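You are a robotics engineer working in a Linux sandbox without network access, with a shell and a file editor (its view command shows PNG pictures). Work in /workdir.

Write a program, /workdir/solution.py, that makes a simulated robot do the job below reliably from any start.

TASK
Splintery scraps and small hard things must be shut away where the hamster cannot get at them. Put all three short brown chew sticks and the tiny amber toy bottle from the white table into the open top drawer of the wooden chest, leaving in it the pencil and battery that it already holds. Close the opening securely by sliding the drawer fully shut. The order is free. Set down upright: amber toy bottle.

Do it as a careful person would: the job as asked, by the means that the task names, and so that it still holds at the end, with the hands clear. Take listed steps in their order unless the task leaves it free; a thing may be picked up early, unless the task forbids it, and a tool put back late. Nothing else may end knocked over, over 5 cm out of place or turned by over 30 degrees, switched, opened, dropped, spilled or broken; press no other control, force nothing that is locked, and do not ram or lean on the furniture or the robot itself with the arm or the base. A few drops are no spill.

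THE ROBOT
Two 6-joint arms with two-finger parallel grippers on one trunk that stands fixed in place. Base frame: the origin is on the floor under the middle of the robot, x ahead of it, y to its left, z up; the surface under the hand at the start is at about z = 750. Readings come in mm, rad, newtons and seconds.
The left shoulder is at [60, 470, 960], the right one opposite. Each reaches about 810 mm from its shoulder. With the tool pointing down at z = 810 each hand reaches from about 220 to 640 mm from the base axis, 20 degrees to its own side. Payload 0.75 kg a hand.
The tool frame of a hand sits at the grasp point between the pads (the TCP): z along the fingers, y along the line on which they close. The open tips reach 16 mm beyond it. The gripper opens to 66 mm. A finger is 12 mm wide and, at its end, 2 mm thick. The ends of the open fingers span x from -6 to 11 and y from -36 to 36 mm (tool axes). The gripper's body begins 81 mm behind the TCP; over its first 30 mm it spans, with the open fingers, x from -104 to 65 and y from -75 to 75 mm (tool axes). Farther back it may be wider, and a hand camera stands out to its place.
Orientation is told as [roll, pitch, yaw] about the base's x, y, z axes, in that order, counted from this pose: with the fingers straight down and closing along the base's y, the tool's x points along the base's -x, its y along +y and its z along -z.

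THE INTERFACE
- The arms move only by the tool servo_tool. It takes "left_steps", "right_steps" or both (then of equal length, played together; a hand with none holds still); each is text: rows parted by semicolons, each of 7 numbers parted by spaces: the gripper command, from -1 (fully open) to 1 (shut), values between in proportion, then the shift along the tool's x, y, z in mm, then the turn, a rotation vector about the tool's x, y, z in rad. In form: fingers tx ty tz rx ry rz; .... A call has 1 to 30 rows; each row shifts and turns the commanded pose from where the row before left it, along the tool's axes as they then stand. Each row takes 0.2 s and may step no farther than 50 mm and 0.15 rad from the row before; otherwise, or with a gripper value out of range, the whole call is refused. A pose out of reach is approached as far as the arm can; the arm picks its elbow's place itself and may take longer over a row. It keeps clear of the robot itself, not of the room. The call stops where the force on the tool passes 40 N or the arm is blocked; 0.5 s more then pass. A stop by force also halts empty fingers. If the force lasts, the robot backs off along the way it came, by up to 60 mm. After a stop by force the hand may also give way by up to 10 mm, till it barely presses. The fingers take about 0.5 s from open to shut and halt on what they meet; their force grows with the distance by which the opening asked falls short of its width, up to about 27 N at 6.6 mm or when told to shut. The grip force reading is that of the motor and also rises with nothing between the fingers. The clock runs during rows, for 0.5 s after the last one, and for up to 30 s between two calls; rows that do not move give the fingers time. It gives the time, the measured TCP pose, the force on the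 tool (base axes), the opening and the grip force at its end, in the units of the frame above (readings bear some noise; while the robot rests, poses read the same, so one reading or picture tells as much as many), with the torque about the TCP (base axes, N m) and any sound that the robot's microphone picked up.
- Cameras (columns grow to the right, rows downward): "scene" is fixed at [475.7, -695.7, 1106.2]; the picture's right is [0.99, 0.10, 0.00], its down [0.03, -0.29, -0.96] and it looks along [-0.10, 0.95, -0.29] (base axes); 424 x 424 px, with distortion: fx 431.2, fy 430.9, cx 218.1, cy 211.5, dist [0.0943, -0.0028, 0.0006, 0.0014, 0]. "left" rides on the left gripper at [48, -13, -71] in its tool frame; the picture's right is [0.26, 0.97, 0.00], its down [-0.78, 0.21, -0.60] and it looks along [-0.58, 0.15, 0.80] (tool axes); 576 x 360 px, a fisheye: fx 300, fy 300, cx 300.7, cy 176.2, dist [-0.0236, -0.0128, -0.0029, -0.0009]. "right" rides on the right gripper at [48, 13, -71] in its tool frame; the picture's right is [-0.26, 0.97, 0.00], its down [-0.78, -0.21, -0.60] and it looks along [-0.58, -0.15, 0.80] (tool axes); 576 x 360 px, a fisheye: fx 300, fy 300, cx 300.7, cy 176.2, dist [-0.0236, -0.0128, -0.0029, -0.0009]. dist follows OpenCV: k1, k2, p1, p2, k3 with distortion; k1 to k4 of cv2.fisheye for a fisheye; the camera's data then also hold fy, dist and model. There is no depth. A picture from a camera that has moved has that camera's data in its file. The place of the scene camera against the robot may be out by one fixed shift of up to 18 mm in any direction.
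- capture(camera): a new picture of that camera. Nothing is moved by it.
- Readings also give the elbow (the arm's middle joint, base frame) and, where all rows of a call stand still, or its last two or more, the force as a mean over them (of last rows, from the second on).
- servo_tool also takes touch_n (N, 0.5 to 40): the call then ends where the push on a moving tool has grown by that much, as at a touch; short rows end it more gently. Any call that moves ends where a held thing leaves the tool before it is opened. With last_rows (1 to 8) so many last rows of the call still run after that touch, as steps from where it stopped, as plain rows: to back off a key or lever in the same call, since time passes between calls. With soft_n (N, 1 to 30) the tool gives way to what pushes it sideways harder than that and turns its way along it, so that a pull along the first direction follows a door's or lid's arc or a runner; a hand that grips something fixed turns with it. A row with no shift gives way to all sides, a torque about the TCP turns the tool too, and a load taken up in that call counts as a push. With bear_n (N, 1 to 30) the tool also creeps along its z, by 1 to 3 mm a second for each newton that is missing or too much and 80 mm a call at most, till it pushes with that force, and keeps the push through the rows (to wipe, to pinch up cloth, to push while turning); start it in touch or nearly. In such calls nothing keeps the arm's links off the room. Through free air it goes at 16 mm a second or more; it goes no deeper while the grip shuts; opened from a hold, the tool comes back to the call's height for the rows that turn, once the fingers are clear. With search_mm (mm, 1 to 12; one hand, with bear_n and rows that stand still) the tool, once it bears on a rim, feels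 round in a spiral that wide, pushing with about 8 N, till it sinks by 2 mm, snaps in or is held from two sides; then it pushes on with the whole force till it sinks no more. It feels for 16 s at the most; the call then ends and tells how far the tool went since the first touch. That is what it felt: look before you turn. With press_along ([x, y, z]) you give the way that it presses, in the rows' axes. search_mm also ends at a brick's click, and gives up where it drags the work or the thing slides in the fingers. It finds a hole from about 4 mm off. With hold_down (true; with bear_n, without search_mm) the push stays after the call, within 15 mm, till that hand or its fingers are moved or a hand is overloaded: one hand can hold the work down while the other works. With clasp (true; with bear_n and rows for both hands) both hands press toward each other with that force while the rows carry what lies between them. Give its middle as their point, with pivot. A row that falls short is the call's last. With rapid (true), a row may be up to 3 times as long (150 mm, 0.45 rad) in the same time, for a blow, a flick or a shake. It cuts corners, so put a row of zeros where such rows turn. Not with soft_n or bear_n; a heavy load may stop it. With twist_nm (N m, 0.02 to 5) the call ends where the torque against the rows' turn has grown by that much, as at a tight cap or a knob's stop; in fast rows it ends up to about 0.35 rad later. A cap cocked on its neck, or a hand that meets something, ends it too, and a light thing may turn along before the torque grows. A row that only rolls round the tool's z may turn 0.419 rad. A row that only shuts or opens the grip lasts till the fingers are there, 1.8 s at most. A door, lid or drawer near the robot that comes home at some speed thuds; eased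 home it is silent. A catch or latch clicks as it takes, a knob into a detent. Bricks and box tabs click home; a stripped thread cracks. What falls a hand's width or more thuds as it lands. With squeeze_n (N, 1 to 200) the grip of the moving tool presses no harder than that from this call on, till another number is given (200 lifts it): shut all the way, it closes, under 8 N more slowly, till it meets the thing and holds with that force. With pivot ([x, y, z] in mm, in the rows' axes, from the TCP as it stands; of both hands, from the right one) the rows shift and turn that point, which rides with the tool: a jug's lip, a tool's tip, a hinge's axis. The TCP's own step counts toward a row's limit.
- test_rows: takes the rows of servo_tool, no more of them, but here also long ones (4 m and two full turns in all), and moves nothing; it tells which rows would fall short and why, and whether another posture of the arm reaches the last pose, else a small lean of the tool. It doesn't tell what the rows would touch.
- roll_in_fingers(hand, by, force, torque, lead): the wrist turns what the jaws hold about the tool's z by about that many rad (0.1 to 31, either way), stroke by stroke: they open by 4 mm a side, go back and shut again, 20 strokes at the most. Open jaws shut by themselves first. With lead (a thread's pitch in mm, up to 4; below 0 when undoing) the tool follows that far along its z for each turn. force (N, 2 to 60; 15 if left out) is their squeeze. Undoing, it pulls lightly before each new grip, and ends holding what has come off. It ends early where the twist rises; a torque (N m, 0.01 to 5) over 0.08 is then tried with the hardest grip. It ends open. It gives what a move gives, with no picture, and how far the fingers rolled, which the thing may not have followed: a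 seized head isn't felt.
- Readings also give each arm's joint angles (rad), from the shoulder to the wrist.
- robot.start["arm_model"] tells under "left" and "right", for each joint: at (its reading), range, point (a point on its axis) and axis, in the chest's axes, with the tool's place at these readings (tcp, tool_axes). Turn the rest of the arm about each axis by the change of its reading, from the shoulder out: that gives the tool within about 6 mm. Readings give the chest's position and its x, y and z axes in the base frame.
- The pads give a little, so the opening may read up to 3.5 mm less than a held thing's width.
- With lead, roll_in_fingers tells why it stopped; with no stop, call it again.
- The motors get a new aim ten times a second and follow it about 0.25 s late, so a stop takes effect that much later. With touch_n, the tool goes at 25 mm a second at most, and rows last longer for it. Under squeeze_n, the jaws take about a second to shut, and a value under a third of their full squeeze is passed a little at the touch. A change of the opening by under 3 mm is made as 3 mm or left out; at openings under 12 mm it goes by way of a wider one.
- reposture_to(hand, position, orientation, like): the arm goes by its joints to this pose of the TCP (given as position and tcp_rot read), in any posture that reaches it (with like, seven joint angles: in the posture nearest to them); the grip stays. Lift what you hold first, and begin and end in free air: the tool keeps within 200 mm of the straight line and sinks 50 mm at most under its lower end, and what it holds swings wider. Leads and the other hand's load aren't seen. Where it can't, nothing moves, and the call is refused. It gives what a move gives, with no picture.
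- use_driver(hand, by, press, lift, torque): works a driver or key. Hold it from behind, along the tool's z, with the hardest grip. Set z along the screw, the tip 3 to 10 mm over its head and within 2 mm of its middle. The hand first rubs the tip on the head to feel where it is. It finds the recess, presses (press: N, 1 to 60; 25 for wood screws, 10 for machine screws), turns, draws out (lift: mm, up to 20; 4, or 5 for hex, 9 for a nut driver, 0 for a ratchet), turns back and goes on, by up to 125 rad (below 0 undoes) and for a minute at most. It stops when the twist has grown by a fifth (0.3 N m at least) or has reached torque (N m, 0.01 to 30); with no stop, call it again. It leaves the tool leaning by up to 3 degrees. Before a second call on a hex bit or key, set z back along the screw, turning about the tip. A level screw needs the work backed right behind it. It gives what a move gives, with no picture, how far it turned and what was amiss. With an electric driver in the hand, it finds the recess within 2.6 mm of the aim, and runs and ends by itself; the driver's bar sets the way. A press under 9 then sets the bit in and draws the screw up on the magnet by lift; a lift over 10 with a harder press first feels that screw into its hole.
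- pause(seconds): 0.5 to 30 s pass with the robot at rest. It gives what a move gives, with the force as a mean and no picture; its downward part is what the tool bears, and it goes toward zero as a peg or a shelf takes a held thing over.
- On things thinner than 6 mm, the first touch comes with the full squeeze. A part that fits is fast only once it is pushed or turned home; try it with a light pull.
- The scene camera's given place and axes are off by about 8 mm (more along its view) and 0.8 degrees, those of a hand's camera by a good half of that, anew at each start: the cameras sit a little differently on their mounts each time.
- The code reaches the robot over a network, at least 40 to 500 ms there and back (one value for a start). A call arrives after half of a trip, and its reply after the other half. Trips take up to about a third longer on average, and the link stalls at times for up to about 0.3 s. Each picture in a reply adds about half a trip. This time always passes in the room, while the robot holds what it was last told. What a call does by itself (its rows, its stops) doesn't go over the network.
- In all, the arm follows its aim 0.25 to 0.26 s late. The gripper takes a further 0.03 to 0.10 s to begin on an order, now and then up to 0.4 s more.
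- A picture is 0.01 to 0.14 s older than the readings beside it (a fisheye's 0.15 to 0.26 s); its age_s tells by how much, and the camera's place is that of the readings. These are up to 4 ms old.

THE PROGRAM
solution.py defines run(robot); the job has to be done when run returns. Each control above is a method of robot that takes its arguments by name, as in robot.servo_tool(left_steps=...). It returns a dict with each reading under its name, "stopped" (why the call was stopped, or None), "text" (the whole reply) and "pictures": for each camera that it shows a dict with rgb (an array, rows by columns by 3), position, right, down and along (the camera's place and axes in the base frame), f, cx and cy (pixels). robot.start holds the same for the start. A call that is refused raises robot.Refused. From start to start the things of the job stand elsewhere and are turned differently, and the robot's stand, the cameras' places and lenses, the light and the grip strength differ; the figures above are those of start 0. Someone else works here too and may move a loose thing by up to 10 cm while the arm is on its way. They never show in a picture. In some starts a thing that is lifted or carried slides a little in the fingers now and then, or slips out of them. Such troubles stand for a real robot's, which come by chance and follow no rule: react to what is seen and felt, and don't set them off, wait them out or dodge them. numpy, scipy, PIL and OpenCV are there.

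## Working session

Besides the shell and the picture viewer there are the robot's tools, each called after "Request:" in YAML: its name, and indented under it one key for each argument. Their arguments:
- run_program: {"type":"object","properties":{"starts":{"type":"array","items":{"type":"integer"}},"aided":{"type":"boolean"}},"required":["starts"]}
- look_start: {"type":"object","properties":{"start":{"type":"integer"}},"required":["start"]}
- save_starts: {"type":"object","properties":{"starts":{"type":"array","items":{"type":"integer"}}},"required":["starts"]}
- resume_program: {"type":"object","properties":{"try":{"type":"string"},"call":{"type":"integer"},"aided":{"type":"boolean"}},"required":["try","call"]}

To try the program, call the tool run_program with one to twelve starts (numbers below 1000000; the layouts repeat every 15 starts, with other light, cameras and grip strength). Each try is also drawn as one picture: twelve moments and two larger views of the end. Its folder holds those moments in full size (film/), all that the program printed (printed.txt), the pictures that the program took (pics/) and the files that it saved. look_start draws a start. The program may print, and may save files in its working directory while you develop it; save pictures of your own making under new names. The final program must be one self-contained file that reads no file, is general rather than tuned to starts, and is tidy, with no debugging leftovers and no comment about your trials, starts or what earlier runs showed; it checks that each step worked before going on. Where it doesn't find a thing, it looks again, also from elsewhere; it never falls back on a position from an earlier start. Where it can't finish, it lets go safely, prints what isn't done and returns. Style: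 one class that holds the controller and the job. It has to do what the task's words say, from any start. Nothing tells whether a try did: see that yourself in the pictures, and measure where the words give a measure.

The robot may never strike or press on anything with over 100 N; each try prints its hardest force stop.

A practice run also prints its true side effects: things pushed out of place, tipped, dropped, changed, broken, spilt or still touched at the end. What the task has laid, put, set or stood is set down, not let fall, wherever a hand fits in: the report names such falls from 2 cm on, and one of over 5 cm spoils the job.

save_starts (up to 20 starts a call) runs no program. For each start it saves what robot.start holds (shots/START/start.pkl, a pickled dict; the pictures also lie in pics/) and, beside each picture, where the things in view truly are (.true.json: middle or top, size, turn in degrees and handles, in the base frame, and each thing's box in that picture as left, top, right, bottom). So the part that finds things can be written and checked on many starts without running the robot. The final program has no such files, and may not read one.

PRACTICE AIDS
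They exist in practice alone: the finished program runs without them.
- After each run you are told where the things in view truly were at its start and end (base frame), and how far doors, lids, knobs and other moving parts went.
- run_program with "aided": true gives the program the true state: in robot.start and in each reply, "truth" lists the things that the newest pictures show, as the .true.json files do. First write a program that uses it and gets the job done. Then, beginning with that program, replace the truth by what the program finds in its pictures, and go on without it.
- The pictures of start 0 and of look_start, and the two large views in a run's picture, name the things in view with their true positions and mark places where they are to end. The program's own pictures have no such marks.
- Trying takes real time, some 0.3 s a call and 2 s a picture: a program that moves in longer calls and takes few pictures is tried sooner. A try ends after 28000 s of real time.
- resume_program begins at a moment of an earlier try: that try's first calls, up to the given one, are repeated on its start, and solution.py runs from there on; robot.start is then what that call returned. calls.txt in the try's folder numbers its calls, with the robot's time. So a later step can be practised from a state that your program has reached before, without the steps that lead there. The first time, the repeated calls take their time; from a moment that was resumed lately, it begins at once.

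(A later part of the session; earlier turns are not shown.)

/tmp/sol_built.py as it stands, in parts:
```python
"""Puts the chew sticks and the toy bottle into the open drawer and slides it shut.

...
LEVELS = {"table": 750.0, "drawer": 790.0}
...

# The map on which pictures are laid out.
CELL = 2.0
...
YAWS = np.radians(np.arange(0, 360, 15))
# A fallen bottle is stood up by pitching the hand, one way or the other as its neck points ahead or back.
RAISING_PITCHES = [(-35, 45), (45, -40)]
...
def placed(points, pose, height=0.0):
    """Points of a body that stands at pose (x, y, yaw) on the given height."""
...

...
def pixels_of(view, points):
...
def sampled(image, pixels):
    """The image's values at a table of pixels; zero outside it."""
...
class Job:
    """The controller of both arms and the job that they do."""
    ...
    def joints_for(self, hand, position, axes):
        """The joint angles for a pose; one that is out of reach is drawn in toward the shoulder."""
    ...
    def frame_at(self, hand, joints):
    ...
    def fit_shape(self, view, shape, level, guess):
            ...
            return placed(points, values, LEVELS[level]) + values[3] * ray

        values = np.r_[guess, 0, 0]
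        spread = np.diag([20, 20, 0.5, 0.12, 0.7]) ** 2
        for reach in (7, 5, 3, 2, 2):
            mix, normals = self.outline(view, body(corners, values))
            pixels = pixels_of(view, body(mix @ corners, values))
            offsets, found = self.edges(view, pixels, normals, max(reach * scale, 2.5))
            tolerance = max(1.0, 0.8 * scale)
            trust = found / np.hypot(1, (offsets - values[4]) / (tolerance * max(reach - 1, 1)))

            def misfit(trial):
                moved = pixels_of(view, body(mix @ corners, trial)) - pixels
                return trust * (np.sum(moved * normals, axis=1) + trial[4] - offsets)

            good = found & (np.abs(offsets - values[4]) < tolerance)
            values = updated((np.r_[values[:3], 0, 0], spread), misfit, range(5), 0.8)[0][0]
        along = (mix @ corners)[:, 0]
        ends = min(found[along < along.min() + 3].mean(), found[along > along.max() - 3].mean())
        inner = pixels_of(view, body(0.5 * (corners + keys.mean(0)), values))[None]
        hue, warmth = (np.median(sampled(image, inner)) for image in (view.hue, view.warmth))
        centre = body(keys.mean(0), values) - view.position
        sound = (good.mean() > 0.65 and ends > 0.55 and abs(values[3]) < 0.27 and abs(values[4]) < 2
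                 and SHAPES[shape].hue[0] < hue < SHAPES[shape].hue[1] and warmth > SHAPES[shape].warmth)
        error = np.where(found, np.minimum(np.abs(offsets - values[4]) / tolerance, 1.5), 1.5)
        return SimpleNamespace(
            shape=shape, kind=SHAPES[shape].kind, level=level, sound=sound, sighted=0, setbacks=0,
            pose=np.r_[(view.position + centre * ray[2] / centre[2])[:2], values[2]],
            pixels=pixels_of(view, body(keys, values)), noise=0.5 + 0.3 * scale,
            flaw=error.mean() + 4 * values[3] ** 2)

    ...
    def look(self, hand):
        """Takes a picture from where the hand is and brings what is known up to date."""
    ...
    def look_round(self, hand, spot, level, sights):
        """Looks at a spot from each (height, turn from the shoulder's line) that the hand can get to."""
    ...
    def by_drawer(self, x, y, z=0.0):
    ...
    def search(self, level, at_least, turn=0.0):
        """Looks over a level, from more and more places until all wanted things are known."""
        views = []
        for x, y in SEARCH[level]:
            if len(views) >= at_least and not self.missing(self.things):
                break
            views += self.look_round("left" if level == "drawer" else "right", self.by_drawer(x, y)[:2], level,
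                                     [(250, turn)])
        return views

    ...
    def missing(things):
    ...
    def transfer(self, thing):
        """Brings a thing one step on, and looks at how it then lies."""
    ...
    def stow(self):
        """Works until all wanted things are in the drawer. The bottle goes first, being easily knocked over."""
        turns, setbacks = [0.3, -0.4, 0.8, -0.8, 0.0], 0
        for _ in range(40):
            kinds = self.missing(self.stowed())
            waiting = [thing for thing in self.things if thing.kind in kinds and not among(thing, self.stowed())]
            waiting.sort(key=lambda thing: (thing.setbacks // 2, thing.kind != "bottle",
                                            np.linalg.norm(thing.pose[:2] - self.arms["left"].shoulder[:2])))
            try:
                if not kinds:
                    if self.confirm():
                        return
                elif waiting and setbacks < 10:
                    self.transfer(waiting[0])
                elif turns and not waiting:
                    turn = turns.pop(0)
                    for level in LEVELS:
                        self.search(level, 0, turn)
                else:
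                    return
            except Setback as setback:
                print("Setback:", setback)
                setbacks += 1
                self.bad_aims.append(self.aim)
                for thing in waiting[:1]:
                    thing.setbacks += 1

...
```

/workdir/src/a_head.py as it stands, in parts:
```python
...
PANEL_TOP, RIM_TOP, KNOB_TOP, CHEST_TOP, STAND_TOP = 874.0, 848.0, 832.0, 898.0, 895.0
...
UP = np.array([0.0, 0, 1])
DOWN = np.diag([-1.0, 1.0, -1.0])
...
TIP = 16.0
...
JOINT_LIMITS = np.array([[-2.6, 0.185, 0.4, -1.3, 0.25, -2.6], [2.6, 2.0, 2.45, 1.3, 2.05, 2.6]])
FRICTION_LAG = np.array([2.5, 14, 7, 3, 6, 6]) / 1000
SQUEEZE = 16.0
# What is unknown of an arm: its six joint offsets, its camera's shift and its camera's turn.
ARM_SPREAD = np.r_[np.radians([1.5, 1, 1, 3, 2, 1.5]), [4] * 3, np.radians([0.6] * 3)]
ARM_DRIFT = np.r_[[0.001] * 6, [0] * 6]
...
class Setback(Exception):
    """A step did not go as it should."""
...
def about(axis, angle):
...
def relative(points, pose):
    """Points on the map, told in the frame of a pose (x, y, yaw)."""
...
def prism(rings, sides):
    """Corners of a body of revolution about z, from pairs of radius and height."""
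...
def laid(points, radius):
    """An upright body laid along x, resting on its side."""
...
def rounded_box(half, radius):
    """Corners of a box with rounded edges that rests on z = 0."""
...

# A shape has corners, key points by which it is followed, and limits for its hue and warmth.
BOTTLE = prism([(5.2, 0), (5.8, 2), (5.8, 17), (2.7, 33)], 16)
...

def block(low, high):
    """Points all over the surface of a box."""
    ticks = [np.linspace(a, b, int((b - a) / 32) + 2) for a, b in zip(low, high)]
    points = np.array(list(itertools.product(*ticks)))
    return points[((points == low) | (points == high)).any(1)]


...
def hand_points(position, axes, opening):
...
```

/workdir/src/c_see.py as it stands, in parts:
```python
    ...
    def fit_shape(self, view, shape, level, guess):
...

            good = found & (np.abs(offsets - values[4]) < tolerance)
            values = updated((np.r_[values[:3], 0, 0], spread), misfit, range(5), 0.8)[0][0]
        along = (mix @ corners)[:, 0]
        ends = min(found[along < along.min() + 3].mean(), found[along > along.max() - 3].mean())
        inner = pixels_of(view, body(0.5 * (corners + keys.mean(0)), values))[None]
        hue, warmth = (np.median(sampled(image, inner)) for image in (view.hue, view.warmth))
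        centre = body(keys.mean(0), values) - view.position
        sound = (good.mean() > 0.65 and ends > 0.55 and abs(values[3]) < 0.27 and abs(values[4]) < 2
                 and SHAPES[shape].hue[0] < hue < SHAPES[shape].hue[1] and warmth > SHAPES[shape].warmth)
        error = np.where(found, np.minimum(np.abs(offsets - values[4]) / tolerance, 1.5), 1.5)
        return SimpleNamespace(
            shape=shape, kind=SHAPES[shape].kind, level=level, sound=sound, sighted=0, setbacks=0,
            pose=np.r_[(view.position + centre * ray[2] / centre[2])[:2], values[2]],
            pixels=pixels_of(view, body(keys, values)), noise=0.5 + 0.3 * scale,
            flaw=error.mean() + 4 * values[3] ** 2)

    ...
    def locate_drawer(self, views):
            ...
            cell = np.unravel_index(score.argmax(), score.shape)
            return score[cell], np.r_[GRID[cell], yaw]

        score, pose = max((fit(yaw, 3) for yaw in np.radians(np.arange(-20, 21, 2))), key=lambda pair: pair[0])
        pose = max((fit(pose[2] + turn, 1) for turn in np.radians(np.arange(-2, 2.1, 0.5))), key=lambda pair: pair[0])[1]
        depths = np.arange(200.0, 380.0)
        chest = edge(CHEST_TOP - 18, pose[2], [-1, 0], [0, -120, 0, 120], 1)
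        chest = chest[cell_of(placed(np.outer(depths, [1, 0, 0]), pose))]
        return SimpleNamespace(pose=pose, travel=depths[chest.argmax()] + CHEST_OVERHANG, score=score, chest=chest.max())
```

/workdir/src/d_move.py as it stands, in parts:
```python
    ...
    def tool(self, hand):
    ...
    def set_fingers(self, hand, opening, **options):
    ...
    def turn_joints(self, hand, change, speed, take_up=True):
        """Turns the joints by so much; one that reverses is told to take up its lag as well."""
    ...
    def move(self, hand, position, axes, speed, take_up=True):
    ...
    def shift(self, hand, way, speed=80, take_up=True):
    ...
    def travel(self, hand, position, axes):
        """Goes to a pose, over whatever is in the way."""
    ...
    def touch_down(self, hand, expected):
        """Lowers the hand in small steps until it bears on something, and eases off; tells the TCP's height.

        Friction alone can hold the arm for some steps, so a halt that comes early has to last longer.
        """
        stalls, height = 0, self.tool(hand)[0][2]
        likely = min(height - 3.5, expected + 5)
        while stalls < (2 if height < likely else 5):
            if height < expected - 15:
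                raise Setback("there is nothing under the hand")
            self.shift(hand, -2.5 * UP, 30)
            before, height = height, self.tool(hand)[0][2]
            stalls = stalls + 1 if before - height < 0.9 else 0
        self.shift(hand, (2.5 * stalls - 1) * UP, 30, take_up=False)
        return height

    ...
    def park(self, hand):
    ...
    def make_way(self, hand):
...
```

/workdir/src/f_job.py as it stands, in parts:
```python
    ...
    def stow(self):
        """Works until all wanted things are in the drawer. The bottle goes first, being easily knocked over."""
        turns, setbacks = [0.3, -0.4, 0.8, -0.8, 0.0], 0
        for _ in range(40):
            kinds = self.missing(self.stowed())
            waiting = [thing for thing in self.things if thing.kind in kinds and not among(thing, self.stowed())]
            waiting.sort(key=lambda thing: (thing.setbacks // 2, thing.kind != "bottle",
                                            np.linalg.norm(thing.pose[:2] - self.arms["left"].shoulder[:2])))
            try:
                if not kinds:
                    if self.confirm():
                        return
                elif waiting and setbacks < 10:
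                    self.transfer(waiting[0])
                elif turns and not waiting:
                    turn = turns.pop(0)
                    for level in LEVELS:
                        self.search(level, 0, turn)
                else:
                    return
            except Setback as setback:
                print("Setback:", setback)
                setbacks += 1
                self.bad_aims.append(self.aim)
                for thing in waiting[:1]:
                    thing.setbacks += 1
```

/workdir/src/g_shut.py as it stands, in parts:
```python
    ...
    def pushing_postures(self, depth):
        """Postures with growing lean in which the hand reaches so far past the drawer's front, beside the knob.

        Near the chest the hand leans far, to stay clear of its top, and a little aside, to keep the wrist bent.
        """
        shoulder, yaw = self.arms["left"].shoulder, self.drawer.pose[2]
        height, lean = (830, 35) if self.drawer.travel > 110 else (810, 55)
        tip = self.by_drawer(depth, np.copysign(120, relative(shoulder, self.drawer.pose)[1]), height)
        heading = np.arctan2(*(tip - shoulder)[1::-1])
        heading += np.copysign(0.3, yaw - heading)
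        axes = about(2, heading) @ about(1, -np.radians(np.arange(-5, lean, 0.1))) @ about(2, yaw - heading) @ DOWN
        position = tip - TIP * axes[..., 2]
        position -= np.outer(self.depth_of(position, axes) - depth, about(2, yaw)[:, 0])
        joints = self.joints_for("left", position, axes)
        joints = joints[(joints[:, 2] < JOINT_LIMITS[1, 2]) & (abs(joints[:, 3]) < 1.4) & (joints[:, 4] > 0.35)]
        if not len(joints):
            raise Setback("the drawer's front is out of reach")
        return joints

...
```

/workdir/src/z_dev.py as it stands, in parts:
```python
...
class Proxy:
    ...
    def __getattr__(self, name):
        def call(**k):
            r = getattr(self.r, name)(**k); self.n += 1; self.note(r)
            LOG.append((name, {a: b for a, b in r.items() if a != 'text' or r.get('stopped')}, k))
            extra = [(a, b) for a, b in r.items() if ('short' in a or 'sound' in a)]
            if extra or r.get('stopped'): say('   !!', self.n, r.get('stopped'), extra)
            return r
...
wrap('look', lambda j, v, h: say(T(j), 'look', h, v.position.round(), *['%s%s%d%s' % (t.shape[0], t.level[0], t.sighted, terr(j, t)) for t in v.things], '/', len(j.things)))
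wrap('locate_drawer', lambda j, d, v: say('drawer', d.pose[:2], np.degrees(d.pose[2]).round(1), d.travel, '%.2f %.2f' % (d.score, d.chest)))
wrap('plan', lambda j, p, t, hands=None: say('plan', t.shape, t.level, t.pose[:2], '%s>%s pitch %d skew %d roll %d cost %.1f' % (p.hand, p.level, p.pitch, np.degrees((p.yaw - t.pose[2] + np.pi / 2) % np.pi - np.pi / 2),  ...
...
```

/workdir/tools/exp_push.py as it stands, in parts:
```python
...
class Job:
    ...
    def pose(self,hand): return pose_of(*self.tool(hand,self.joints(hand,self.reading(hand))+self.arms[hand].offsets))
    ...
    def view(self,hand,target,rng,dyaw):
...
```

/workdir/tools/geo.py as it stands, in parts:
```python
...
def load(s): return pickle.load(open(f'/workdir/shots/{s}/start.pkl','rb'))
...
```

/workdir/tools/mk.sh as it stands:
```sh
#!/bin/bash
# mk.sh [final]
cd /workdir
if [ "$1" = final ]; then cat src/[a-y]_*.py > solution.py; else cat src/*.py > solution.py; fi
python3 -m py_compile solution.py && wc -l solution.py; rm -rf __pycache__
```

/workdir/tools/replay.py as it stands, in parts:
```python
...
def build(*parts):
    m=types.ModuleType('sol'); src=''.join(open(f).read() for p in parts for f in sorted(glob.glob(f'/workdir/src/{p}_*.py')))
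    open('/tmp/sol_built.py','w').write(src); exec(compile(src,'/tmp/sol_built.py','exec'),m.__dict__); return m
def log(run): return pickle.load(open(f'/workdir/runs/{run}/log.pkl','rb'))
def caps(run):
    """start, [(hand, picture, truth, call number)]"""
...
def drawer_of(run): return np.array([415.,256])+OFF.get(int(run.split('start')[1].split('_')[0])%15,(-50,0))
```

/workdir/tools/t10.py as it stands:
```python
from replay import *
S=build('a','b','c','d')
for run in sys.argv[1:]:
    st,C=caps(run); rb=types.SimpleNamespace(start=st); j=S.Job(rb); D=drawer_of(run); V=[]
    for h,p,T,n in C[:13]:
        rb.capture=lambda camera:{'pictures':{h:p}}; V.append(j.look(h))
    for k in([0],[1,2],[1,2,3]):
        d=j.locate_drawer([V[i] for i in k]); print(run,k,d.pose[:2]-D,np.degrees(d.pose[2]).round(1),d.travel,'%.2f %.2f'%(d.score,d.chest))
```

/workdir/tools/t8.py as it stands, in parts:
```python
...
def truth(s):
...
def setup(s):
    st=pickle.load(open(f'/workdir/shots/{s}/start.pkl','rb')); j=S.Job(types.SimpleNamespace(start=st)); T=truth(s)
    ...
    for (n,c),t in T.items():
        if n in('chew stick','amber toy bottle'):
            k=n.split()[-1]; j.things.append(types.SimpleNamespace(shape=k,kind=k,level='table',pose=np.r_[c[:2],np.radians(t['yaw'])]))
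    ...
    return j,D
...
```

```bash
cd /workdir; sed -i 's/(abs(joints\[:, 3\]) < 1.4)/(abs(joints[:, 3]) < 1.7)/' src/g_shut.py; for o in 0.42 0.5; do sed -i -E "s/np.copysign\([0-9.]+, yaw - heading\)/np.copysign($o, yaw - heading)/" src/g_shut.py; echo $o; python3 tools/t17.py; python3 tools/t16.py 0 2 5 | grep -E 'left (340|100| 50)'; done
```

```text
0.42
785 0: 3 (bend 0.77) 2: 3 (bend 1.12) 8: 13 (bend 1.18) 5: 14 (bend 1.31)
795 0: 9 (bend 0.78) 2: 10 (bend 1.13) 8: 20 (bend 1.19) 5: 22 (bend 1.32)
805 0: 16 (bend 0.78) 2: 17 (bend 1.13) 8: 17 (bend 1.19) 5: 18 (bend 1.33)
815 0: 12 (bend 0.79) 2: 12 (bend 1.14) 8: 13 (bend 1.20) 5: 14 (bend 1.33)
825 0: 8 (bend 0.79) 2: 8 (bend 1.14) 8: 10 (bend 1.20) 5: 10 (bend 1.33)
  left 340 len 60 [-0.33  1.26  2.03  0.13  0.65 -0.43] lean   9 [-0.38  1.14  2.03  1.12  0.36 -1.39] lean  30
  left 100 len 58 [-0.24  0.67  1.17  0.34  0.68 -0.46] lean  24 [-0.29  0.53  1.17  1.47  0.45 -1.53] lean  50
  left  50 len 64 [-0.21  0.47  0.79  0.24  0.9  -0.33] lean  21 [-0.26  0.34  0.79  1.09  0.5  -1.09] lean  51
  left 340 len 60 [-0.36  1.36  2.16  0.07  0.68 -0.42] lean   5 [-0.41  1.26  2.16  0.95  0.35 -1.26] lean  26
  left 100 len 58 [-0.26  0.8   1.43  0.4   0.58 -0.55] lean  23 [-0.31  0.66  1.43  1.7   0.46 -1.81] lean  49
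  left  50 len 64 [-0.23  0.65  1.14  0.28  0.74 -0.41] lean  21 [-0.28  0.51  1.14  1.43  0.46 -1.48] lean  50
  left 340 len 60 [-1.11  1.29  2.11  0.31  0.52 -1.36] lean  15 [-1.    1.21  2.11  1.01  0.35 -1.9 ] lean  28
  left 100 len 58 [-0.69  0.86  1.54  0.49  0.51 -1.08] lean  24 [-0.69  0.72  1.54  1.7   0.45 -2.2 ] lean  47
  left  50 len 64 [-0.63  0.74  1.33  0.4   0.6  -0.92] lean  24 [-0.64  0.6   1.33  1.63  0.46 -2.06] lean  50
0.5
785 0: 0 (bend 0.70) 2: 0 (bend 1.07) 8: 9 (bend 1.13) 5: 12 (bend 1.27)
795 0: 4 (bend 0.71) 2: 5 (bend 1.08) 8: 16 (bend 1.14) 5: 19 (bend 1.28)
805 0: 11 (bend 0.71) 2: 12 (bend 1.08) 8: 18 (bend 1.14) 5: 18 (bend 1.28)
815 0: 12 (bend 0.72) 2: 12 (bend 1.09) 8: 13 (bend 1.15) 5: 14 (bend 1.29)
825 0: 7 (bend 0.72) 2: 7 (bend 1.09) 8: 10 (bend 1.15) 5: 10 (bend 1.29)
  left 340 len 60 [-0.33  1.25  2.    0.12  0.69 -0.42] lean   7 [-0.41  1.13  2.    1.09  0.42 -1.37] lean  28
  left 100 len 58 [-0.24  0.65  1.12  0.33  0.76 -0.45] lean  21 [-0.31  0.5   1.12  1.38  0.54 -1.42] lean  48
  left  50 len 64 [-0.22  0.44  0.71  0.23  1.   -0.31] lean  18 [-0.28  0.31  0.71  1.07  0.6  -1.03] lean  49
  left 340 len 60 [-0.39  1.38  2.18  0.14  0.64 -0.49] lean   8 [-0.47  1.24  2.18  1.23  0.41 -1.57] lean  28
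  left 100 len 58 [-0.27  0.79  1.39  0.39  0.65 -0.54] lean  20 [-0.34  0.63  1.39  1.61  0.54 -1.71] lean  48
  left  50 len 64 [-0.23  0.64  1.08  0.27  0.83 -0.39] lean  18 [-0.31  0.49  1.08  1.35  0.54 -1.38] lean  48
  left 340 len 60 [-1.13  1.29  2.12  0.41  0.51 -1.46] lean  16 [-1.04  1.2   2.12  1.18  0.41 -2.09] lean  28
  left 100 len 58 [-0.71  0.85  1.53  0.54  0.55 -1.13] lean  23 [-0.72  0.7   1.53  1.7   0.55 -2.2 ] lean  47
  left  50 len 64 [-0.64  0.73  1.28  0.4   0.67 -0.92] lean  22 [-0.66  0.58  1.28  1.52  0.54 -1.93] lean  48
```

```bash
cd /workdir; cat > src/g_shut.py <<'E'

    # Shutting the drawer. Friction in a straightening elbow reads as a push and would stop the arm early,
    # so the closed left fingers push in strokes that come from the wrist while the elbow stays as it is.

    def depth_of(self, position, axes):
        """How far the closed hand reaches past the drawer's front."""
        points = hand_points(position, axes, 0.0)
        return np.where(points[..., 2] < PANEL_TOP, relative(points, self.drawer.pose)[..., 0], -np.inf).max(-1)

    def pushing_postures(self, depth):
        """Postures with growing lean in which the hand reaches so far past the drawer's front, beside the knob.

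        Near the chest the hand leans far, to stay clear of its top, and aside, so that the wrist stays bent.
        """
        shoulder, yaw = self.arms["left"].shoulder, self.drawer.pose[2]
        height, lean, aside = (845, 40, 0) if self.drawer.travel > 90 else (805, 55, 0.42)
        tip = self.by_drawer(depth, np.copysign(120, relative(shoulder, self.drawer.pose)[1]), height)
        heading = np.arctan2(*(tip - shoulder)[1::-1])
        heading += np.copysign(aside, yaw - heading)
        axes = about(2, heading) @ about(1, -np.radians(np.arange(-5, lean, 0.1))) @ about(2, yaw - heading) @ DOWN
        position = tip - TIP * axes[..., 2]
        position -= np.outer(self.depth_of(position, axes) - depth, about(2, yaw)[:, 0])
        joints = self.joints_for("left", position, axes)
        joints = joints[(joints[:, 2] < JOINT_LIMITS[1, 2]) & (abs(joints[:, 3]) < 1.7) & (joints[:, 4] > 0.38)]
        if not len(joints):
            raise Setback("the drawer's front is out of reach")
        return joints

    def stroke_path(self, length):
        """Postures, a step apart, from just before the drawer's front on; the elbow's bend stays the same if it can."""
        choices = [self.pushing_postures(depth) for depth in np.arange(-17, length, FEELING_STEP)]
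        bend = choices[-1][-1, 2]
        path = np.array([postures[np.abs(postures[:, 2] - bend).argmin()] for postures in choices])
        path[np.abs(path[:, 2] - bend) < 0.01, 2] = bend
        return path

    def push(self, change):
        """Pushes by a turn of the joints and moves the drawer's frame along; tells how far the hand went."""
        before = self.depth_of(*self.tool("left"))
        try:
            self.turn_joints("left", change, 50)
        finally:
            depth = self.depth_of(*self.tool("left"))
            self.drawer.pose[:2] = self.by_drawer(max(depth, 0), 0)[:2]
            self.drawer.travel -= max(depth, 0)
            self.drawer.clicked |= self.drawer.travel < 25 and "click" in self.readings.get("heard", "")
        return depth - before

    def stroke(self, length, by_feel):
        """Pushes the drawer by a length, the last so many mm in small steps; tells whether it met a stop."""
        path = self.stroke_path(length)
        position, axes = self.frame_at("left", path[0])
        if self.depth_of(*self.tool("left")) < -50 or self.tool("left")[0][2] > PANEL_TOP + 20:
            self.travel("left", position - 18 * about(2, self.drawer.pose[2])[:, 0], axes)
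        self.move("left", position, axes, 80)
        steps = np.diff(path, axis=0)
        quick = max(len(steps) - int(by_feel / FEELING_STEP), 0)
        stalls = 0
        try:
            for first in range(0, quick, 7):
                self.push(steps[:quick][first:first + 7].sum(0))
            for step in steps[quick:]:
                stalls = stalls + 1 if self.push(step) < 0.9 else 0
                if stalls >= (2 if self.drawer.clicked else 4):
                    return True
        except Setback:
            return True
        return False

    def shut_drawer(self):
        """Tells whether the drawer has come to a stop at the chest, with a click or for the second time."""
        self.make_way("left")
        self.park("left")
        self.set_fingers("left", 0)
        inward = about(2, self.drawer.pose[2])[:, 0]
        shut = False
        for _ in range(16):
            left = self.drawer.travel
            with suppress(Setback):
                if left > 50:
                    self.stroke((left - 30) / np.ceil((left - 30) / 65), 0)
                elif self.stroke(max(left, 0) + 20, 40):
                    shut = self.drawer.travel < 20 and (self.drawer.clicked or left - self.drawer.travel < 1.5)
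            with suppress(Setback):
                self.shift("left", -(60 if shut else 20) * inward, 60)
            if shut:
                break
        return shut
E
python3 - <<'E'
def sub(p,a,b,n=1):
    s=open(p).read(); assert s.count(a)==n,(p,a,s.count(a)); open(p,'w').write(s.replace(a,b))
sub('/workdir/src/a_head.py','SQUEEZE = 16.0\n','SQUEEZE = 16.0\nFEELING_STEP = 2.5\n')
sub('/workdir/src/d_move.py','-2.5 * UP','-FEELING_STEP * UP')
sub('/workdir/src/d_move.py','(2.5 * stalls - 1)','(FEELING_STEP * stalls - 1)')
sub('/workdir/src/c_see.py','score=score, chest=chest.max())','score=score, clicked=False)')
sub('/workdir/src/z_dev.py',"'%.2f %.2f' % (d.score, d.chest)","'%.2f' % d.score")
sub('/workdir/src/z_dev.py',"if ('short' in a or 'sound' in a)]","if ('out of reach' in a or 'heard' in a)]")
sub('/workdir/tools/t10.py',"'%.2f %.2f'%(d.score,d.chest)","'%.2f'%d.score")
E
cat > tools/t16.py <<'E'
from t8 import *
S=build('a','b','c','d','e','f','g')
import t8; t8.S=S
np.set_printoptions(precision=2)
for s in map(int,sys.argv[1:]):
    j,D=setup(s); print('layout',s,D)
    for _ in range(11):
        left=j.drawer.travel
        length=(left - 30) / np.ceil((left - 30) / 65) if left>50 else left+20
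        t0=time.time(); path=j.stroke_path(length); t0=time.time()-t0
        o=[]
        for q in path[[0,-1]]:
            p,a=j.frame_at('left',q); o.append('%s lean %3.0f'%(q,np.degrees(np.arccos(-a[2,2]))))
        P=S.hand_points(*j.frame_at('left',path),0.0); x=P[...,0]-(D[0]+327); d=j.depth_of(*j.frame_at('left',path))
        c=np.hypot(np.maximum(-x,0),np.maximum(np.maximum(P[...,2]-898,880-P[...,2]),0)).min(1)[d<=left+1].min()
        st=np.hypot(np.maximum(P[0,:,0]-18-150,0),np.maximum(P[0,:,2]-895,0)).min()
        print('  left %3.0f len %2.0f'%(left,length),*o,'step %.1f..%.1f'%(np.diff(d).min(),np.diff(d).max()),'chest %.0f stand %.0f'%(c,st),'%.1fs'%t0)
        if left<=50: break
        j.drawer.pose[0]+=length-8; j.drawer.travel-=length-8
E
python3 tools/t16.py 0 2 5; for r in 012_start0 012_start2; do grep stroke runs/$r/say.txt | tail -3; done
```

```text
layout 0 [415. 256.]
  left 340 len 62 [-0.28  1.25  1.94  0.    0.82 -0.28] lean   4 [-0.22  1.19  1.94 -0.    0.38 -0.22] lean  25 step 2.1..2.6 chest 227 stand 153 0.1s
  left 286 len 64 [-0.24  1.13  1.75  0.    0.84 -0.24] lean   6 [-0.2   1.06  1.75 -0.    0.38 -0.2 ] lean  28 step 2.0..3.0 chest 182 stand 205 0.1s
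  left 230 len 50 [-0.21  1.03  1.62  0.    0.76 -0.21] lean  13 [-0.18  0.97  1.62 -0.    0.38 -0.18] lean  31 step 2.0..3.0 chest 153 stand 252 0.1s
  left 188 len 53 [-0.19  0.93  1.46  0.    0.78 -0.19] lean  15 [-0.17  0.87  1.46 -0.    0.38 -0.17] lean  34 step 2.0..3.0 chest 125 stand 290 0.1s
  left 143 len 57 [-0.18  0.82  1.28  0.    0.82 -0.18] lean  17 [-0.15  0.75  1.28 -0.    0.38 -0.15] lean  38 step 1.9..3.1 chest 81 stand 332 0.1s
  left  95 len 65 [-0.16  0.66  0.98  0.    0.96 -0.16] lean  17 [-0.14  0.58  0.98 -0.    0.47 -0.14] lean  40 step 2.1..3.0 chest 28 stand 381 0.1s
  left  38 len 58 [-0.21  0.44  0.75  0.28  0.87 -0.35] lean  26 [-0.26  0.32  0.75  1.08  0.5  -1.07] lean  55 step 2.0..3.1 chest 16 stand 408 0.1s
layout 2 [365. 256.]
  left 340 len 62 [-0.33  1.37  2.09  0.    0.81 -0.33] lean   2 [-0.25  1.31  2.09  0.    0.38 -0.25] lean  23 step 2.1..2.6 chest 222 stand 106 0.1s
  left 286 len 64 [-0.28  1.23  1.91  0.    0.83 -0.28] lean   3 [-0.22  1.17  1.91 -0.    0.38 -0.22] lean  26 step 2.1..2.6 chest 176 stand 158 0.1s
  left 230 len 50 [-0.24  1.14  1.78  0.    0.76 -0.24] lean  10 [-0.2   1.08  1.78 -0.    0.38 -0.2 ] lean  28 step 2.0..3.0 chest 146 stand 207 0.1s
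  left 188 len 53 [-0.21  1.04  1.64  0.    0.77 -0.21] lean  12 [-0.18  0.98  1.64 -0.    0.38 -0.18] lean  30 step 2.1..3.0 chest 118 stand 245 0.1s
  left 143 len 57 [-0.19  0.94  1.47  0.    0.81 -0.19] lean  13 [-0.17  0.87  1.47 -0.    0.38 -0.17] lean  34 step 2.0..3.0 chest 79 stand 287 0.1s
  left  95 len 65 [-0.18  0.81  1.25  0.    0.86 -0.18] lean  15 [-0.15  0.73  1.25 -0.    0.38 -0.15] lean  38 step 2.0..3.0 chest 27 stand 333 0.1s
  left  38 len 58 [-0.23  0.63  1.11  0.33  0.7  -0.45] lean  26 [-0.28  0.49  1.11  1.43  0.46 -1.48] lean  55 step 2.0..2.9 chest 16 stand 361 0.1s
layout 5 [265.  56.]
  left 340 len 62 [-1.02  1.31  2.04  0.01  0.64 -1.03] lean  11 [-0.84  1.27  2.04  0.01  0.38 -0.85] lean  24 step 2.3..2.8 chest 204 stand 15 0.1s
  left 286 len 64 [-0.9   1.22  1.91  0.    0.69 -0.9 ] lean  11 [-0.74  1.17  1.91  0.    0.38 -0.75] lean  26 step 2.2..2.8 chest 157 stand 55 0.1s
  left 230 len 50 [-0.79  1.15  1.81  0.    0.66 -0.79] lean  14 [-0.68  1.1   1.81  0.    0.38 -0.69] lean  27 step 2.1..2.9 chest 126 stand 107 0.1s
  left 188 len 53 [-0.72  1.07  1.69  0.    0.7  -0.72] lean  15 [-0.63  1.01  1.69  0.    0.38 -0.63] lean  29 step 2.1..2.8 chest 97 stand 147 0.1s
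  left 143 len 57 [-0.66  0.98  1.54  0.    0.74 -0.66] lean  15 [-0.57  0.92  1.54 -0.    0.38 -0.57] lean  32 step 2.1..2.9 chest 75 stand 189 0.1s
  left  95 len 65 [-0.6   0.87  1.37  0.    0.8  -0.6 ] lean  16 [-0.52  0.8   1.37 -0.    0.38 -0.52] lean  36 step 2.1..2.9 chest 22 stand 236 0.1s
  left  38 len 58 [-0.63  0.72  1.31  0.44  0.58 -0.95] lean  29 [-0.63  0.58  1.31  1.64  0.46 -2.06] lean  55 step 2.2..2.8 chest 19 stand 255 0.1s
```

```bash
cd /workdir; python3 - <<'E'
def sub(p,a,b,n=1):
    s=open(p).read(); assert s.count(a)==n,(p,a,s.count(a)); open(p,'w').write(s.replace(a,b))
sub('src/g_shut.py','self.drawer.travel < 25 and "click"','self.drawer.travel < 45 and "click"')
sub('src/g_shut.py','shut = self.drawer.travel < 20 and','shut = self.drawer.travel < 45 and')
sub('src/f_job.py','''            views += self.look_round("left" if level == "drawer" else "right", self.by_drawer(x, y)[:2], level,
                                     [(250, turn)])
''','''            spot = self.by_drawer(x, y)[:2]
            views += self.look_round("left" if level == "drawer" or spot[1] > 0 else "right", spot, level, [(250, turn)])
''')
sub('src/f_job.py','''        turns, setbacks = [0.3, -0.4, 0.8, -0.8, 0.0], 0
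''','''        turns, setbacks, searched = 2 * [0.3, -0.4, 0.8, -0.8], 0, False
''')
sub('src/f_job.py','''                elif waiting and setbacks < 10:
                    self.transfer(waiting[0])
                elif turns and not waiting:
                    turn = turns.pop(0)
                    for level in LEVELS:
                        self.search(level, 0, turn)
''','''                elif self.missing(self.things) and turns and not (waiting and searched):
                    turn, searched = turns.pop(0), True
                    for level in LEVELS:
                        self.search(level, 0, turn)
                elif waiting and setbacks < 12:
                    searched = False
                    self.transfer(waiting[0])
''')
E
cat > tools/t18.py <<'E'
# features of fits, labelled by truth.  usage: t18.py out.pkl runs...
from replay import *
S=build('a','b','c','d')
code=open('/tmp/sol_built.py').read().replace('        error = np.where(found,','        FITS.append(dict(locals()))\n        error = np.where(found,')
S.FITS=[]; exec(code,S.__dict__)
out=[]
for run in sys.argv[2:]:
    st,C=caps(run); rb=types.SimpleNamespace(start=st); j=S.Job(rb); D=drawer_of(run)
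    j.drawer=types.SimpleNamespace(pose=np.r_[D,0.],travel=340.)
    for h,p,T,n in C:
        rb.capture=lambda camera:{'pictures':{h:p}}
        S.FITS.clear(); v=j.look(h)
        for f in S.FITS:
            c=S.pixels_of(v,np.zeros(3))
            px=f['pixels']; mid=px.mean(0); lab='-'
            for t in T or []:
                if t['name'] in('chew stick','amber toy bottle'):
                    ctr=np.array(t['centre']); pos=S.placed([0,0,0],f['values'])
                    if np.linalg.norm(pos[:2]-ctr[:2])<32 and abs(ctr[2]-S.LEVELS[f['level']]-12)<14:
                        l='stick' if t['name']=='chew stick' else 'bottle' if ctr[2]-S.LEVELS[f['level']]>11 else 'fallen bottle'
                        if lab=='-' or l==f['shape']: lab=l
            x0,y0=np.clip(mid.astype(int)-40,0,[576-80,360-80])
            o={k:f[k] for k in('shape','level','sound','ends','hue','warmth','scale','values','found','good','offsets','tolerance','pixels','normals')}
            o.update(run=run,n=n,lab=lab,crop=p['rgb'][y0:y0+80,x0:x0+80].copy(),org=(x0,y0))
            ring=px+f['normals']*max(5*f['scale'],5); free=S.sampled(v.open,ring[None])[0]>.99
            o['plain']=(S.sampled(v.plain,ring[None])[0]).mean(); o['light']=np.median(S.sampled(v.light,f['inner']))
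            o['brown']=S.sampled(v.brown,f['inner']).mean()
            out.append(o)
pickle.dump(out,open(sys.argv[1],'wb'))
E
(python3 tools/t18.py /tmp/f1.pkl 013_start2 013_start3 013_start5 012_start0 & python3 tools/t18.py /tmp/f2.pkl 013_start7 013_start8 013_start9 012_start2; wait); cat > tools/t19.py <<'E'
from replay import *
F=[f for p in sys.argv[1:] for f in pickle.load(open(p,'rb'))]
np.set_printoptions(precision=2)
def feat(f):
    e=np.where(f['found'],np.minimum(np.abs(f['offsets']-f['values'][4])/f['tolerance'],1.5),1.5).mean()
    return [f['good'].mean(),f['ends'],f['values'][3],f['values'][4],f['hue'],f['warmth'],f['light'],f['plain'],f['brown'],e,f['scale']]
print('good ends size edge hue warm light plain brown err scale')
for sh in('stick','bottle','fallen bottle'):
    A=np.array([feat(f) for f in F if f['shape']==sh and f['lab']==sh and f['sound']])
    if len(A): print(sh,len(A),'\n',np.percentile(A,[0,2,10,50,90,98,100],axis=0))
bad=[f for f in F if f['sound'] and f['lab']!=f['shape'] and not(f['shape']=='fallen bottle' and f['lab']=='bottle')]
for i,f in enumerate(bad): print(i,f['run'],f['n'],f['shape'],f['level'],f['lab'],np.array(feat(f)))
miss=[f for f in F if not f['sound'] and f['lab']==f['shape'] and f['scale']>1.1]
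print('missed'); 
for i,f in enumerate(miss[:25]): print(i,f['run'],f['n'],f['shape'],f['level'],f['lab'],np.array(feat(f)))
def tile(L):
    ims=[]
    for f in L:
        im=cv2.resize(f['crop'],None,fx=2,fy=2,interpolation=cv2.INTER_CUBIC)
        for p,g in zip(f['pixels'][::2],f['good'][::2]): cv2.circle(im,tuple(((p-f['org'])*2+.5).astype(int).tolist()),1,(0,200,0) if g else (255,0,0),-1)
        ims.append(im)
    while len(ims)%8: ims.append(np.zeros((160,160,3),np.uint8))
    return [np.hstack(ims[i:i+8]) for i in range(0,len(ims),8)]
cv2.imwrite('/workdir/view/m.png',np.vstack(tile(bad[:24])+tile(miss[:24]))[...,::-1])
E
python3 tools/t19.py /tmp/f1.pkl /tmp/f2.pkl
```

```text
good ends size edge hue warm light plain brown err scale
stick 313 
 [[ 0.68  0.56 -0.05 -1.6   0.4   0.21  0.16  0.57  0.64  0.03  0.52]
 [ 0.88  0.67 -0.02 -0.78  0.44  0.28  0.22  0.85  0.95  0.05  0.57]
 [ 0.96  1.   -0.01 -0.62  0.45  0.32  0.27  0.97  1.    0.06  0.63]
 [ 1.    1.    0.   -0.41  0.47  0.38  0.44  1.    1.    0.12  1.08]
 [ 1.    1.    0.02 -0.15  0.49  0.43  0.56  1.    1.    0.21  1.74]
 [ 1.    1.    0.06  0.1   0.49  0.47  0.6   1.    1.    0.32  1.85]
 [ 1.    1.    0.25  0.52  0.52  0.48  0.68  1.    1.    0.69  1.92]]
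bottle 106 
 [[ 0.66  0.64 -0.08 -1.79  0.49  0.44  0.36  0.47  0.98  0.15  0.49]
 [ 0.75  0.95 -0.07 -1.52  0.5   0.48  0.38  0.72  1.    0.19  0.53]
 [ 0.82  1.   -0.05 -1.15  0.52  0.58  0.44  0.9   1.    0.23  0.68]
 [ 0.92  1.    0.   -0.68  0.56  0.65  0.66  1.    1.    0.39  1.15]
 [ 1.    1.    0.15  0.03  0.58  0.71  0.75  1.    1.    0.54  1.8 ]
 [ 1.    1.    0.22  0.41  0.59  0.75  0.78  1.    1.    0.66  1.94]
 [ 1.    1.    0.25  0.8   0.6   0.77  0.83  1.    1.    0.72  1.99]]
0 013_start3 4 fallen bottle table - [ 0.82  0.62 -0.04 -0.16  0.61  0.42  0.51  0.37  0.99  0.5   0.45]
1 013_start3 13 fallen bottle table stick [ 0.75  0.56 -0.23 -0.46  0.5   0.4   0.48  0.92  1.    0.8   0.59]
2 013_start3 13 fallen bottle table stick [ 0.79  0.64 -0.18 -0.26  0.5   0.4   0.48  0.88  1.    0.66  0.59]
3 013_start3 32 fallen bottle table - [ 0.8   0.73 -0.01 -1.7   0.6   0.42  0.52  0.55  0.9   0.68  0.88]
4 013_start3 44 stick table - [ 0.84  0.67  0.09 -1.91  0.53  0.21  0.19  0.86  0.5   0.6   0.77]
5 013_start3 47 fallen bottle table - [ 0.8   0.79 -0.03 -1.7   0.6   0.44  0.49  0.55  0.93  0.63  0.84]
6 013_start3 175 fallen bottle table stick [ 0.71  0.64 -0.09  0.16  0.49  0.43  0.47  0.91  1.    0.75  1.09]
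7 013_start5 26 fallen bottle table - [ 0.73  0.69  0.03 -1.4   0.58  0.41  0.42  0.51  0.96  0.69  0.78]
8 013_start5 36 fallen bottle table - [ 0.8   0.75  0.01 -1.64  0.58  0.43  0.42  0.51  0.98  0.63  0.8 ]
9 012_start0 7 stick table - [ 1.    1.   -0.01 -0.28  0.47  0.4   0.44  1.    1.    0.15  0.56]
10 012_start0 7 bottle table - [ 0.98  1.   -0.02 -0.4   0.53  0.54  0.76  1.    1.    0.29  0.54]
11 012_start0 7 fallen bottle table - [ 0.93  1.    0.04 -0.19  0.54  0.55  0.81  1.    1.    0.49  0.53]
12 012_start0 7 fallen bottle table - [ 1.    1.   -0.13 -0.7   0.53  0.5   0.81  1.    0.99  0.27  0.53]
13 012_start0 13 stick table - [ 1.    1.   -0.03 -0.38  0.52  0.42  0.39  1.    1.    0.13  0.56]
14 012_start0 20 fallen bottle table - [ 0.75  0.67  0.05 -1.65  0.59  0.41  0.48  0.52  1.    0.74  0.83]
15 013_start7 23 fallen bottle table - [ 0.82  0.73  0.01 -1.33  0.6   0.44  0.41  0.52  0.97  0.62  0.83]
16 013_start7 23 fallen bottle table - [ 0.71  0.67 -0.26 -1.36  0.62  0.42  0.43  0.86  0.94  0.73  0.89]
17 013_start8 36 fallen bottle table - [ 0.79  0.73 -0.02 -1.36  0.58  0.48  0.43  0.53  1.    0.68  0.85]
18 013_start8 39 fallen bottle table - [ 0.82  0.64  0.04 -1.56  0.58  0.46  0.48  0.5   0.99  0.63  0.85]
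19 012_start2 29 fallen bottle table - [ 0.7   0.73 -0.05 -1.03  0.59  0.43  0.46  0.55  0.99  0.74  0.85]
20 012_start2 205 fallen bottle table - [ 0.77  0.58  0.21 -0.91  0.61  0.47  0.43  0.49  1.    0.63  0.77]
21 012_start2 205 fallen bottle table - [ 0.68  0.62 -0.06 -1.47  0.62  0.44  0.45  0.54  0.97  0.79  0.77]
22 012_start2 228 fallen bottle table - [ 0.82  0.64  0.   -1.38  0.59  0.46  0.44  0.52  0.99  0.64  0.82]
23 012_start2 267 fallen bottle table - [ 0.73  0.62  0.01 -1.26  0.62  0.42  0.47  0.54  0.97  0.79  0.85]
24 012_start2 296 fallen bottle table - [ 0.8   0.67  0.14 -0.9   0.62  0.45  0.47  0.5   0.98  0.55  0.68]
25 012_start2 299 fallen bottle table - [ 0.79  0.62 -0.05 -1.84  0.55  0.46  0.27  0.57  0.97  0.85  1.07]
missed
0 013_start2 23 stick table stick [ 0.86  0.    0.04 -0.19  0.46  0.34  0.47  0.86  1.    0.32  1.18]
1 013_start2 32 bottle table bottle [ 0.38  1.   -0.11 -0.25  0.47  0.34  0.48  0.87  1.    1.06  1.52]
2 013_start2 49 stick table stick [ 0.79  0.    0.02 -0.09  0.48  0.41  0.44  0.81  1.    0.42  1.28]
3 013_start2 83 stick table stick [ 0.91  0.17  0.03 -0.04  0.47  0.39  0.43  0.92  1.    0.24  1.68]
4 013_start2 200 bottle drawer bottle [ 0.5   0.32  0.02 -0.63  0.57  0.71  0.59  0.62  1.    0.88  1.58]
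5 013_start3 47 stick table stick [0.93 0.5  0.07 0.04 0.49 0.34 0.55 0.93 1.   0.26 1.39]
6 013_start3 99 bottle drawer bottle [ 0.84  1.   -0.04 -1.01  0.48  0.7   0.35  0.75  1.    0.55  1.78]
7 013_start3 167 stick drawer stick [0.57 1.   0.02 0.99 0.43 0.47 0.16 0.74 1.   1.14 1.83]
8 013_start3 171 bottle drawer bottle [0.73 0.52 0.23 0.3  0.54 0.66 0.68 0.96 1.   0.66 1.43]
9 013_start3 215 stick table stick [0.68 1.   0.04 2.06 0.45 0.45 0.19 1.   1.   0.67 1.64]
10 013_start5 57 stick table stick [ 0.59  0.    0.04 -0.21  0.46  0.37  0.43  0.74  1.    0.71  1.69]
11 012_start0 29 stick table stick [ 0.82  0.    0.03 -0.18  0.47  0.38  0.42  0.88  1.    0.4   1.26]
12 012_start0 47 stick table stick [ 0.84  0.5  -0.   -0.56  0.48  0.42  0.36  0.79  1.    0.32  1.12]
13 012_start0 335 stick drawer stick [0.64 1.   0.02 0.95 0.47 0.43 0.33 0.92 1.   0.75 1.82]
14 012_start0 335 bottle drawer bottle [ 0.57  1.   -0.07 -1.16  0.55  0.74  0.56  0.67  1.    0.72  1.75]
15 012_start0 340 stick drawer stick [0.91 0.33 0.13 0.39 0.5  0.39 0.51 0.93 1.   0.23 1.19]
16 013_start7 23 stick table stick [0.95 0.4  0.08 0.12 0.47 0.34 0.46 0.93 1.   0.22 1.18]
17 013_start7 39 bottle table bottle [ 0.54  0.48  0.04 -0.45  0.52  0.6   0.36  0.66  1.    0.85  1.15]
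18 013_start7 86 stick table stick [0.89 1.   0.05 2.67 0.43 0.38 0.16 0.96 1.   0.41 1.74]
19 013_start7 240 stick drawer stick [ 0.61  0.    0.02 -0.06  0.49  0.4   0.33  0.89  1.    0.63  1.46]
20 013_start8 42 stick table stick [ 0.84  0.43  0.01 -0.46  0.48  0.4   0.45  0.79  1.    0.26  1.43]
21 013_start8 59 stick table stick [ 0.73  0.2  -0.   -0.44  0.48  0.42  0.4   0.73  1.    0.47  1.88]
22 013_start9 35 stick table stick [ 0.91  0.5   0.01 -0.26  0.48  0.35  0.41  0.91  1.    0.28  1.17]
23 013_start9 42 stick table stick [ 0.93  0.33  0.02 -0.02  0.45  0.37  0.25  0.91  1.    0.19  1.1 ]
24 013_start9 131 stick table stick [ 0.89  0.17  0.01 -0.23  0.47  0.37  0.4   0.89  1.    0.33  1.42]
```

View /workdir/view/m.png

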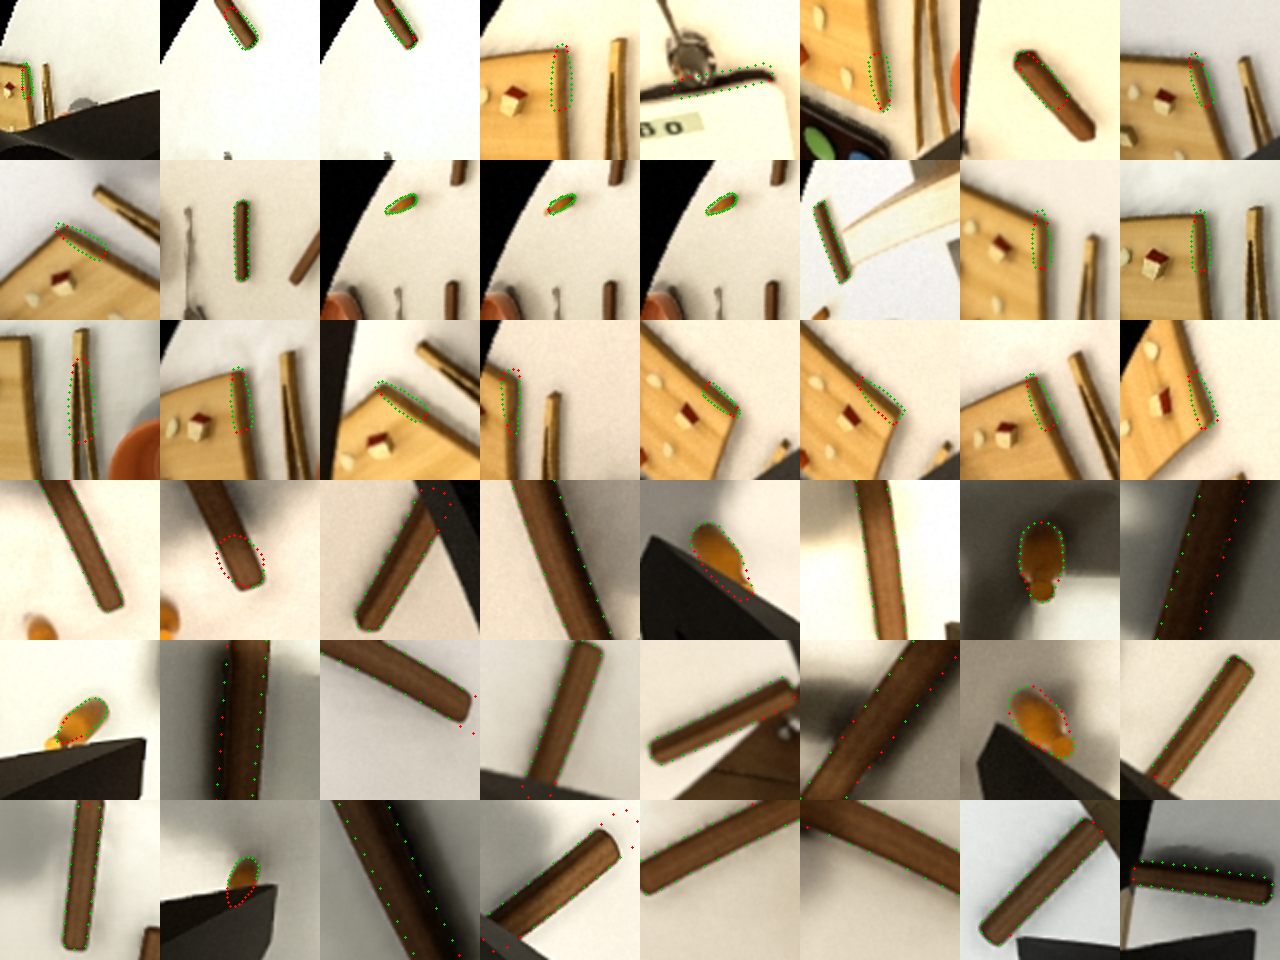

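```bash
cd /workdir; python3 - <<'E'
def sub(p,a,b,n=1):
    s=open(p).read(); assert s.count(a)==n,(p,a,s.count(a)); open(p,'w').write(s.replace(a,b))
s=open('src/a_head.py').read()
i=s.index('# A shape has corners'); k=s.index('def block(')
s=s[:i]+'''# A shape has corners, key points by which it is followed, limits for its hue and warmth,
# and the least share of its outline that has plain ground next to it.
BOTTLE = prism([(5.2, 0), (5.8, 2), (5.8, 17), (2.7, 33)], 16)
SHAPES = {
    "stick": SimpleNamespace(kind="stick", corners=rounded_box([35, 5.5, 5.5], 3.2), hue=(0.39, 0.545), warmth=0.23,
                             keys=np.array([[-35, 0, 5.5], [35, 0, 5.5]]), apart=0.55),
    "bottle": SimpleNamespace(kind="bottle", corners=BOTTLE, hue=(0.46, 0.68), warmth=0.45,
                              keys=np.array([[0, 0, 12.0]]), apart=0.45),
    "fallen bottle": SimpleNamespace(kind="bottle", corners=laid(BOTTLE, 5.8), hue=(0.46, 0.68), warmth=0.5,
                                     keys=np.array([[-16.5, 0, 5.8], [16.5, 0, 5.8]]), apart=0.68),
}


'''+s[k:]
open('src/a_head.py','w').write(s)
sub('src/c_see.py','''        sound = (good.mean() > 0.65 and ends > 0.55 and abs(values[3]) < 0.27 and abs(values[4]) < 2
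                 and SHAPES[shape].hue[0] < hue < SHAPES[shape].hue[1] and warmth > SHAPES[shape].warmth)
''','''        apart = sampled(view.plain, (pixels + 5 * max(scale, 1) * normals)[None]).mean()
        sound = (good.mean() > 0.65 and ends > 0.55 and abs(values[3]) < 0.27 and abs(values[4]) < 2
                 and SHAPES[shape].hue[0] < hue < SHAPES[shape].hue[1] and warmth > SHAPES[shape].warmth
                 and apart > SHAPES[shape].apart)
''')
sub('src/f_job.py','''            waiting.sort(key=lambda thing: (thing.setbacks // 2, thing.kind != "bottle",
''','''            waiting.sort(key=lambda thing: (thing.setbacks // 2, thing.kind != "bottle", thing.sighted < 2,
''')
E
(python3 tools/t18.py /tmp/f1.pkl 013_start2 013_start3 013_start5 012_start0 & python3 tools/t18.py /tmp/f2.pkl 013_start7 013_start8 013_start9 012_start2; wait); python3 tools/t19.py /tmp/f1.pkl /tmp/f2.pkl | grep -B40 missed; tools/mk.sh
```

```text
good ends size edge hue warm light plain brown err scale
stick 312 
 [[ 0.68  0.56 -0.04 -1.92  0.4   0.25  0.16  0.57  0.88  0.03  0.52]
 [ 0.88  0.67 -0.02 -0.8   0.44  0.28  0.22  0.85  0.95  0.05  0.57]
 [ 0.96  1.   -0.01 -0.62  0.45  0.32  0.27  0.96  1.    0.06  0.64]
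 [ 1.    1.    0.   -0.41  0.47  0.38  0.44  1.    1.    0.12  1.08]
 [ 1.    1.    0.02 -0.14  0.49  0.43  0.56  1.    1.    0.21  1.75]
 [ 1.    1.    0.05  0.08  0.49  0.46  0.6   1.    1.    0.31  1.85]
 [ 1.    1.    0.15  0.52  0.51  0.48  0.68  1.    1.    0.69  1.92]]
bottle 105 
 [[ 0.71  0.64 -0.07 -1.67  0.48  0.48  0.34  0.47  1.    0.15  0.5 ]
 [ 0.75  0.88 -0.07 -1.42  0.5   0.49  0.38  0.72  1.    0.18  0.54]
 [ 0.82  1.   -0.05 -1.11  0.52  0.59  0.44  0.89  1.    0.25  0.68]
 [ 0.91  1.   -0.   -0.7   0.56  0.65  0.66  1.    1.    0.39  1.15]
 [ 1.    1.    0.16  0.05  0.58  0.7   0.75  1.    1.    0.54  1.8 ]
 [ 1.    1.    0.22  0.41  0.59  0.75  0.78  1.    1.    0.63  1.94]
 [ 1.    1.    0.24  0.65  0.6   0.77  0.83  1.    1.    0.82  1.99]]
0 012_start0 7 stick table - [ 1.    1.   -0.01 -0.28  0.47  0.4   0.44  1.    1.    0.15  0.56]
1 012_start0 7 bottle table - [ 0.98  1.   -0.02 -0.4   0.53  0.54  0.76  1.    1.    0.29  0.54]
2 012_start0 7 fallen bottle table - [ 0.93  1.    0.04 -0.19  0.54  0.55  0.81  1.    1.    0.49  0.53]
3 012_start0 13 stick table - [ 1.    1.   -0.03 -0.38  0.52  0.42  0.39  1.    1.    0.13  0.56]
missed
1208 solution.py
```

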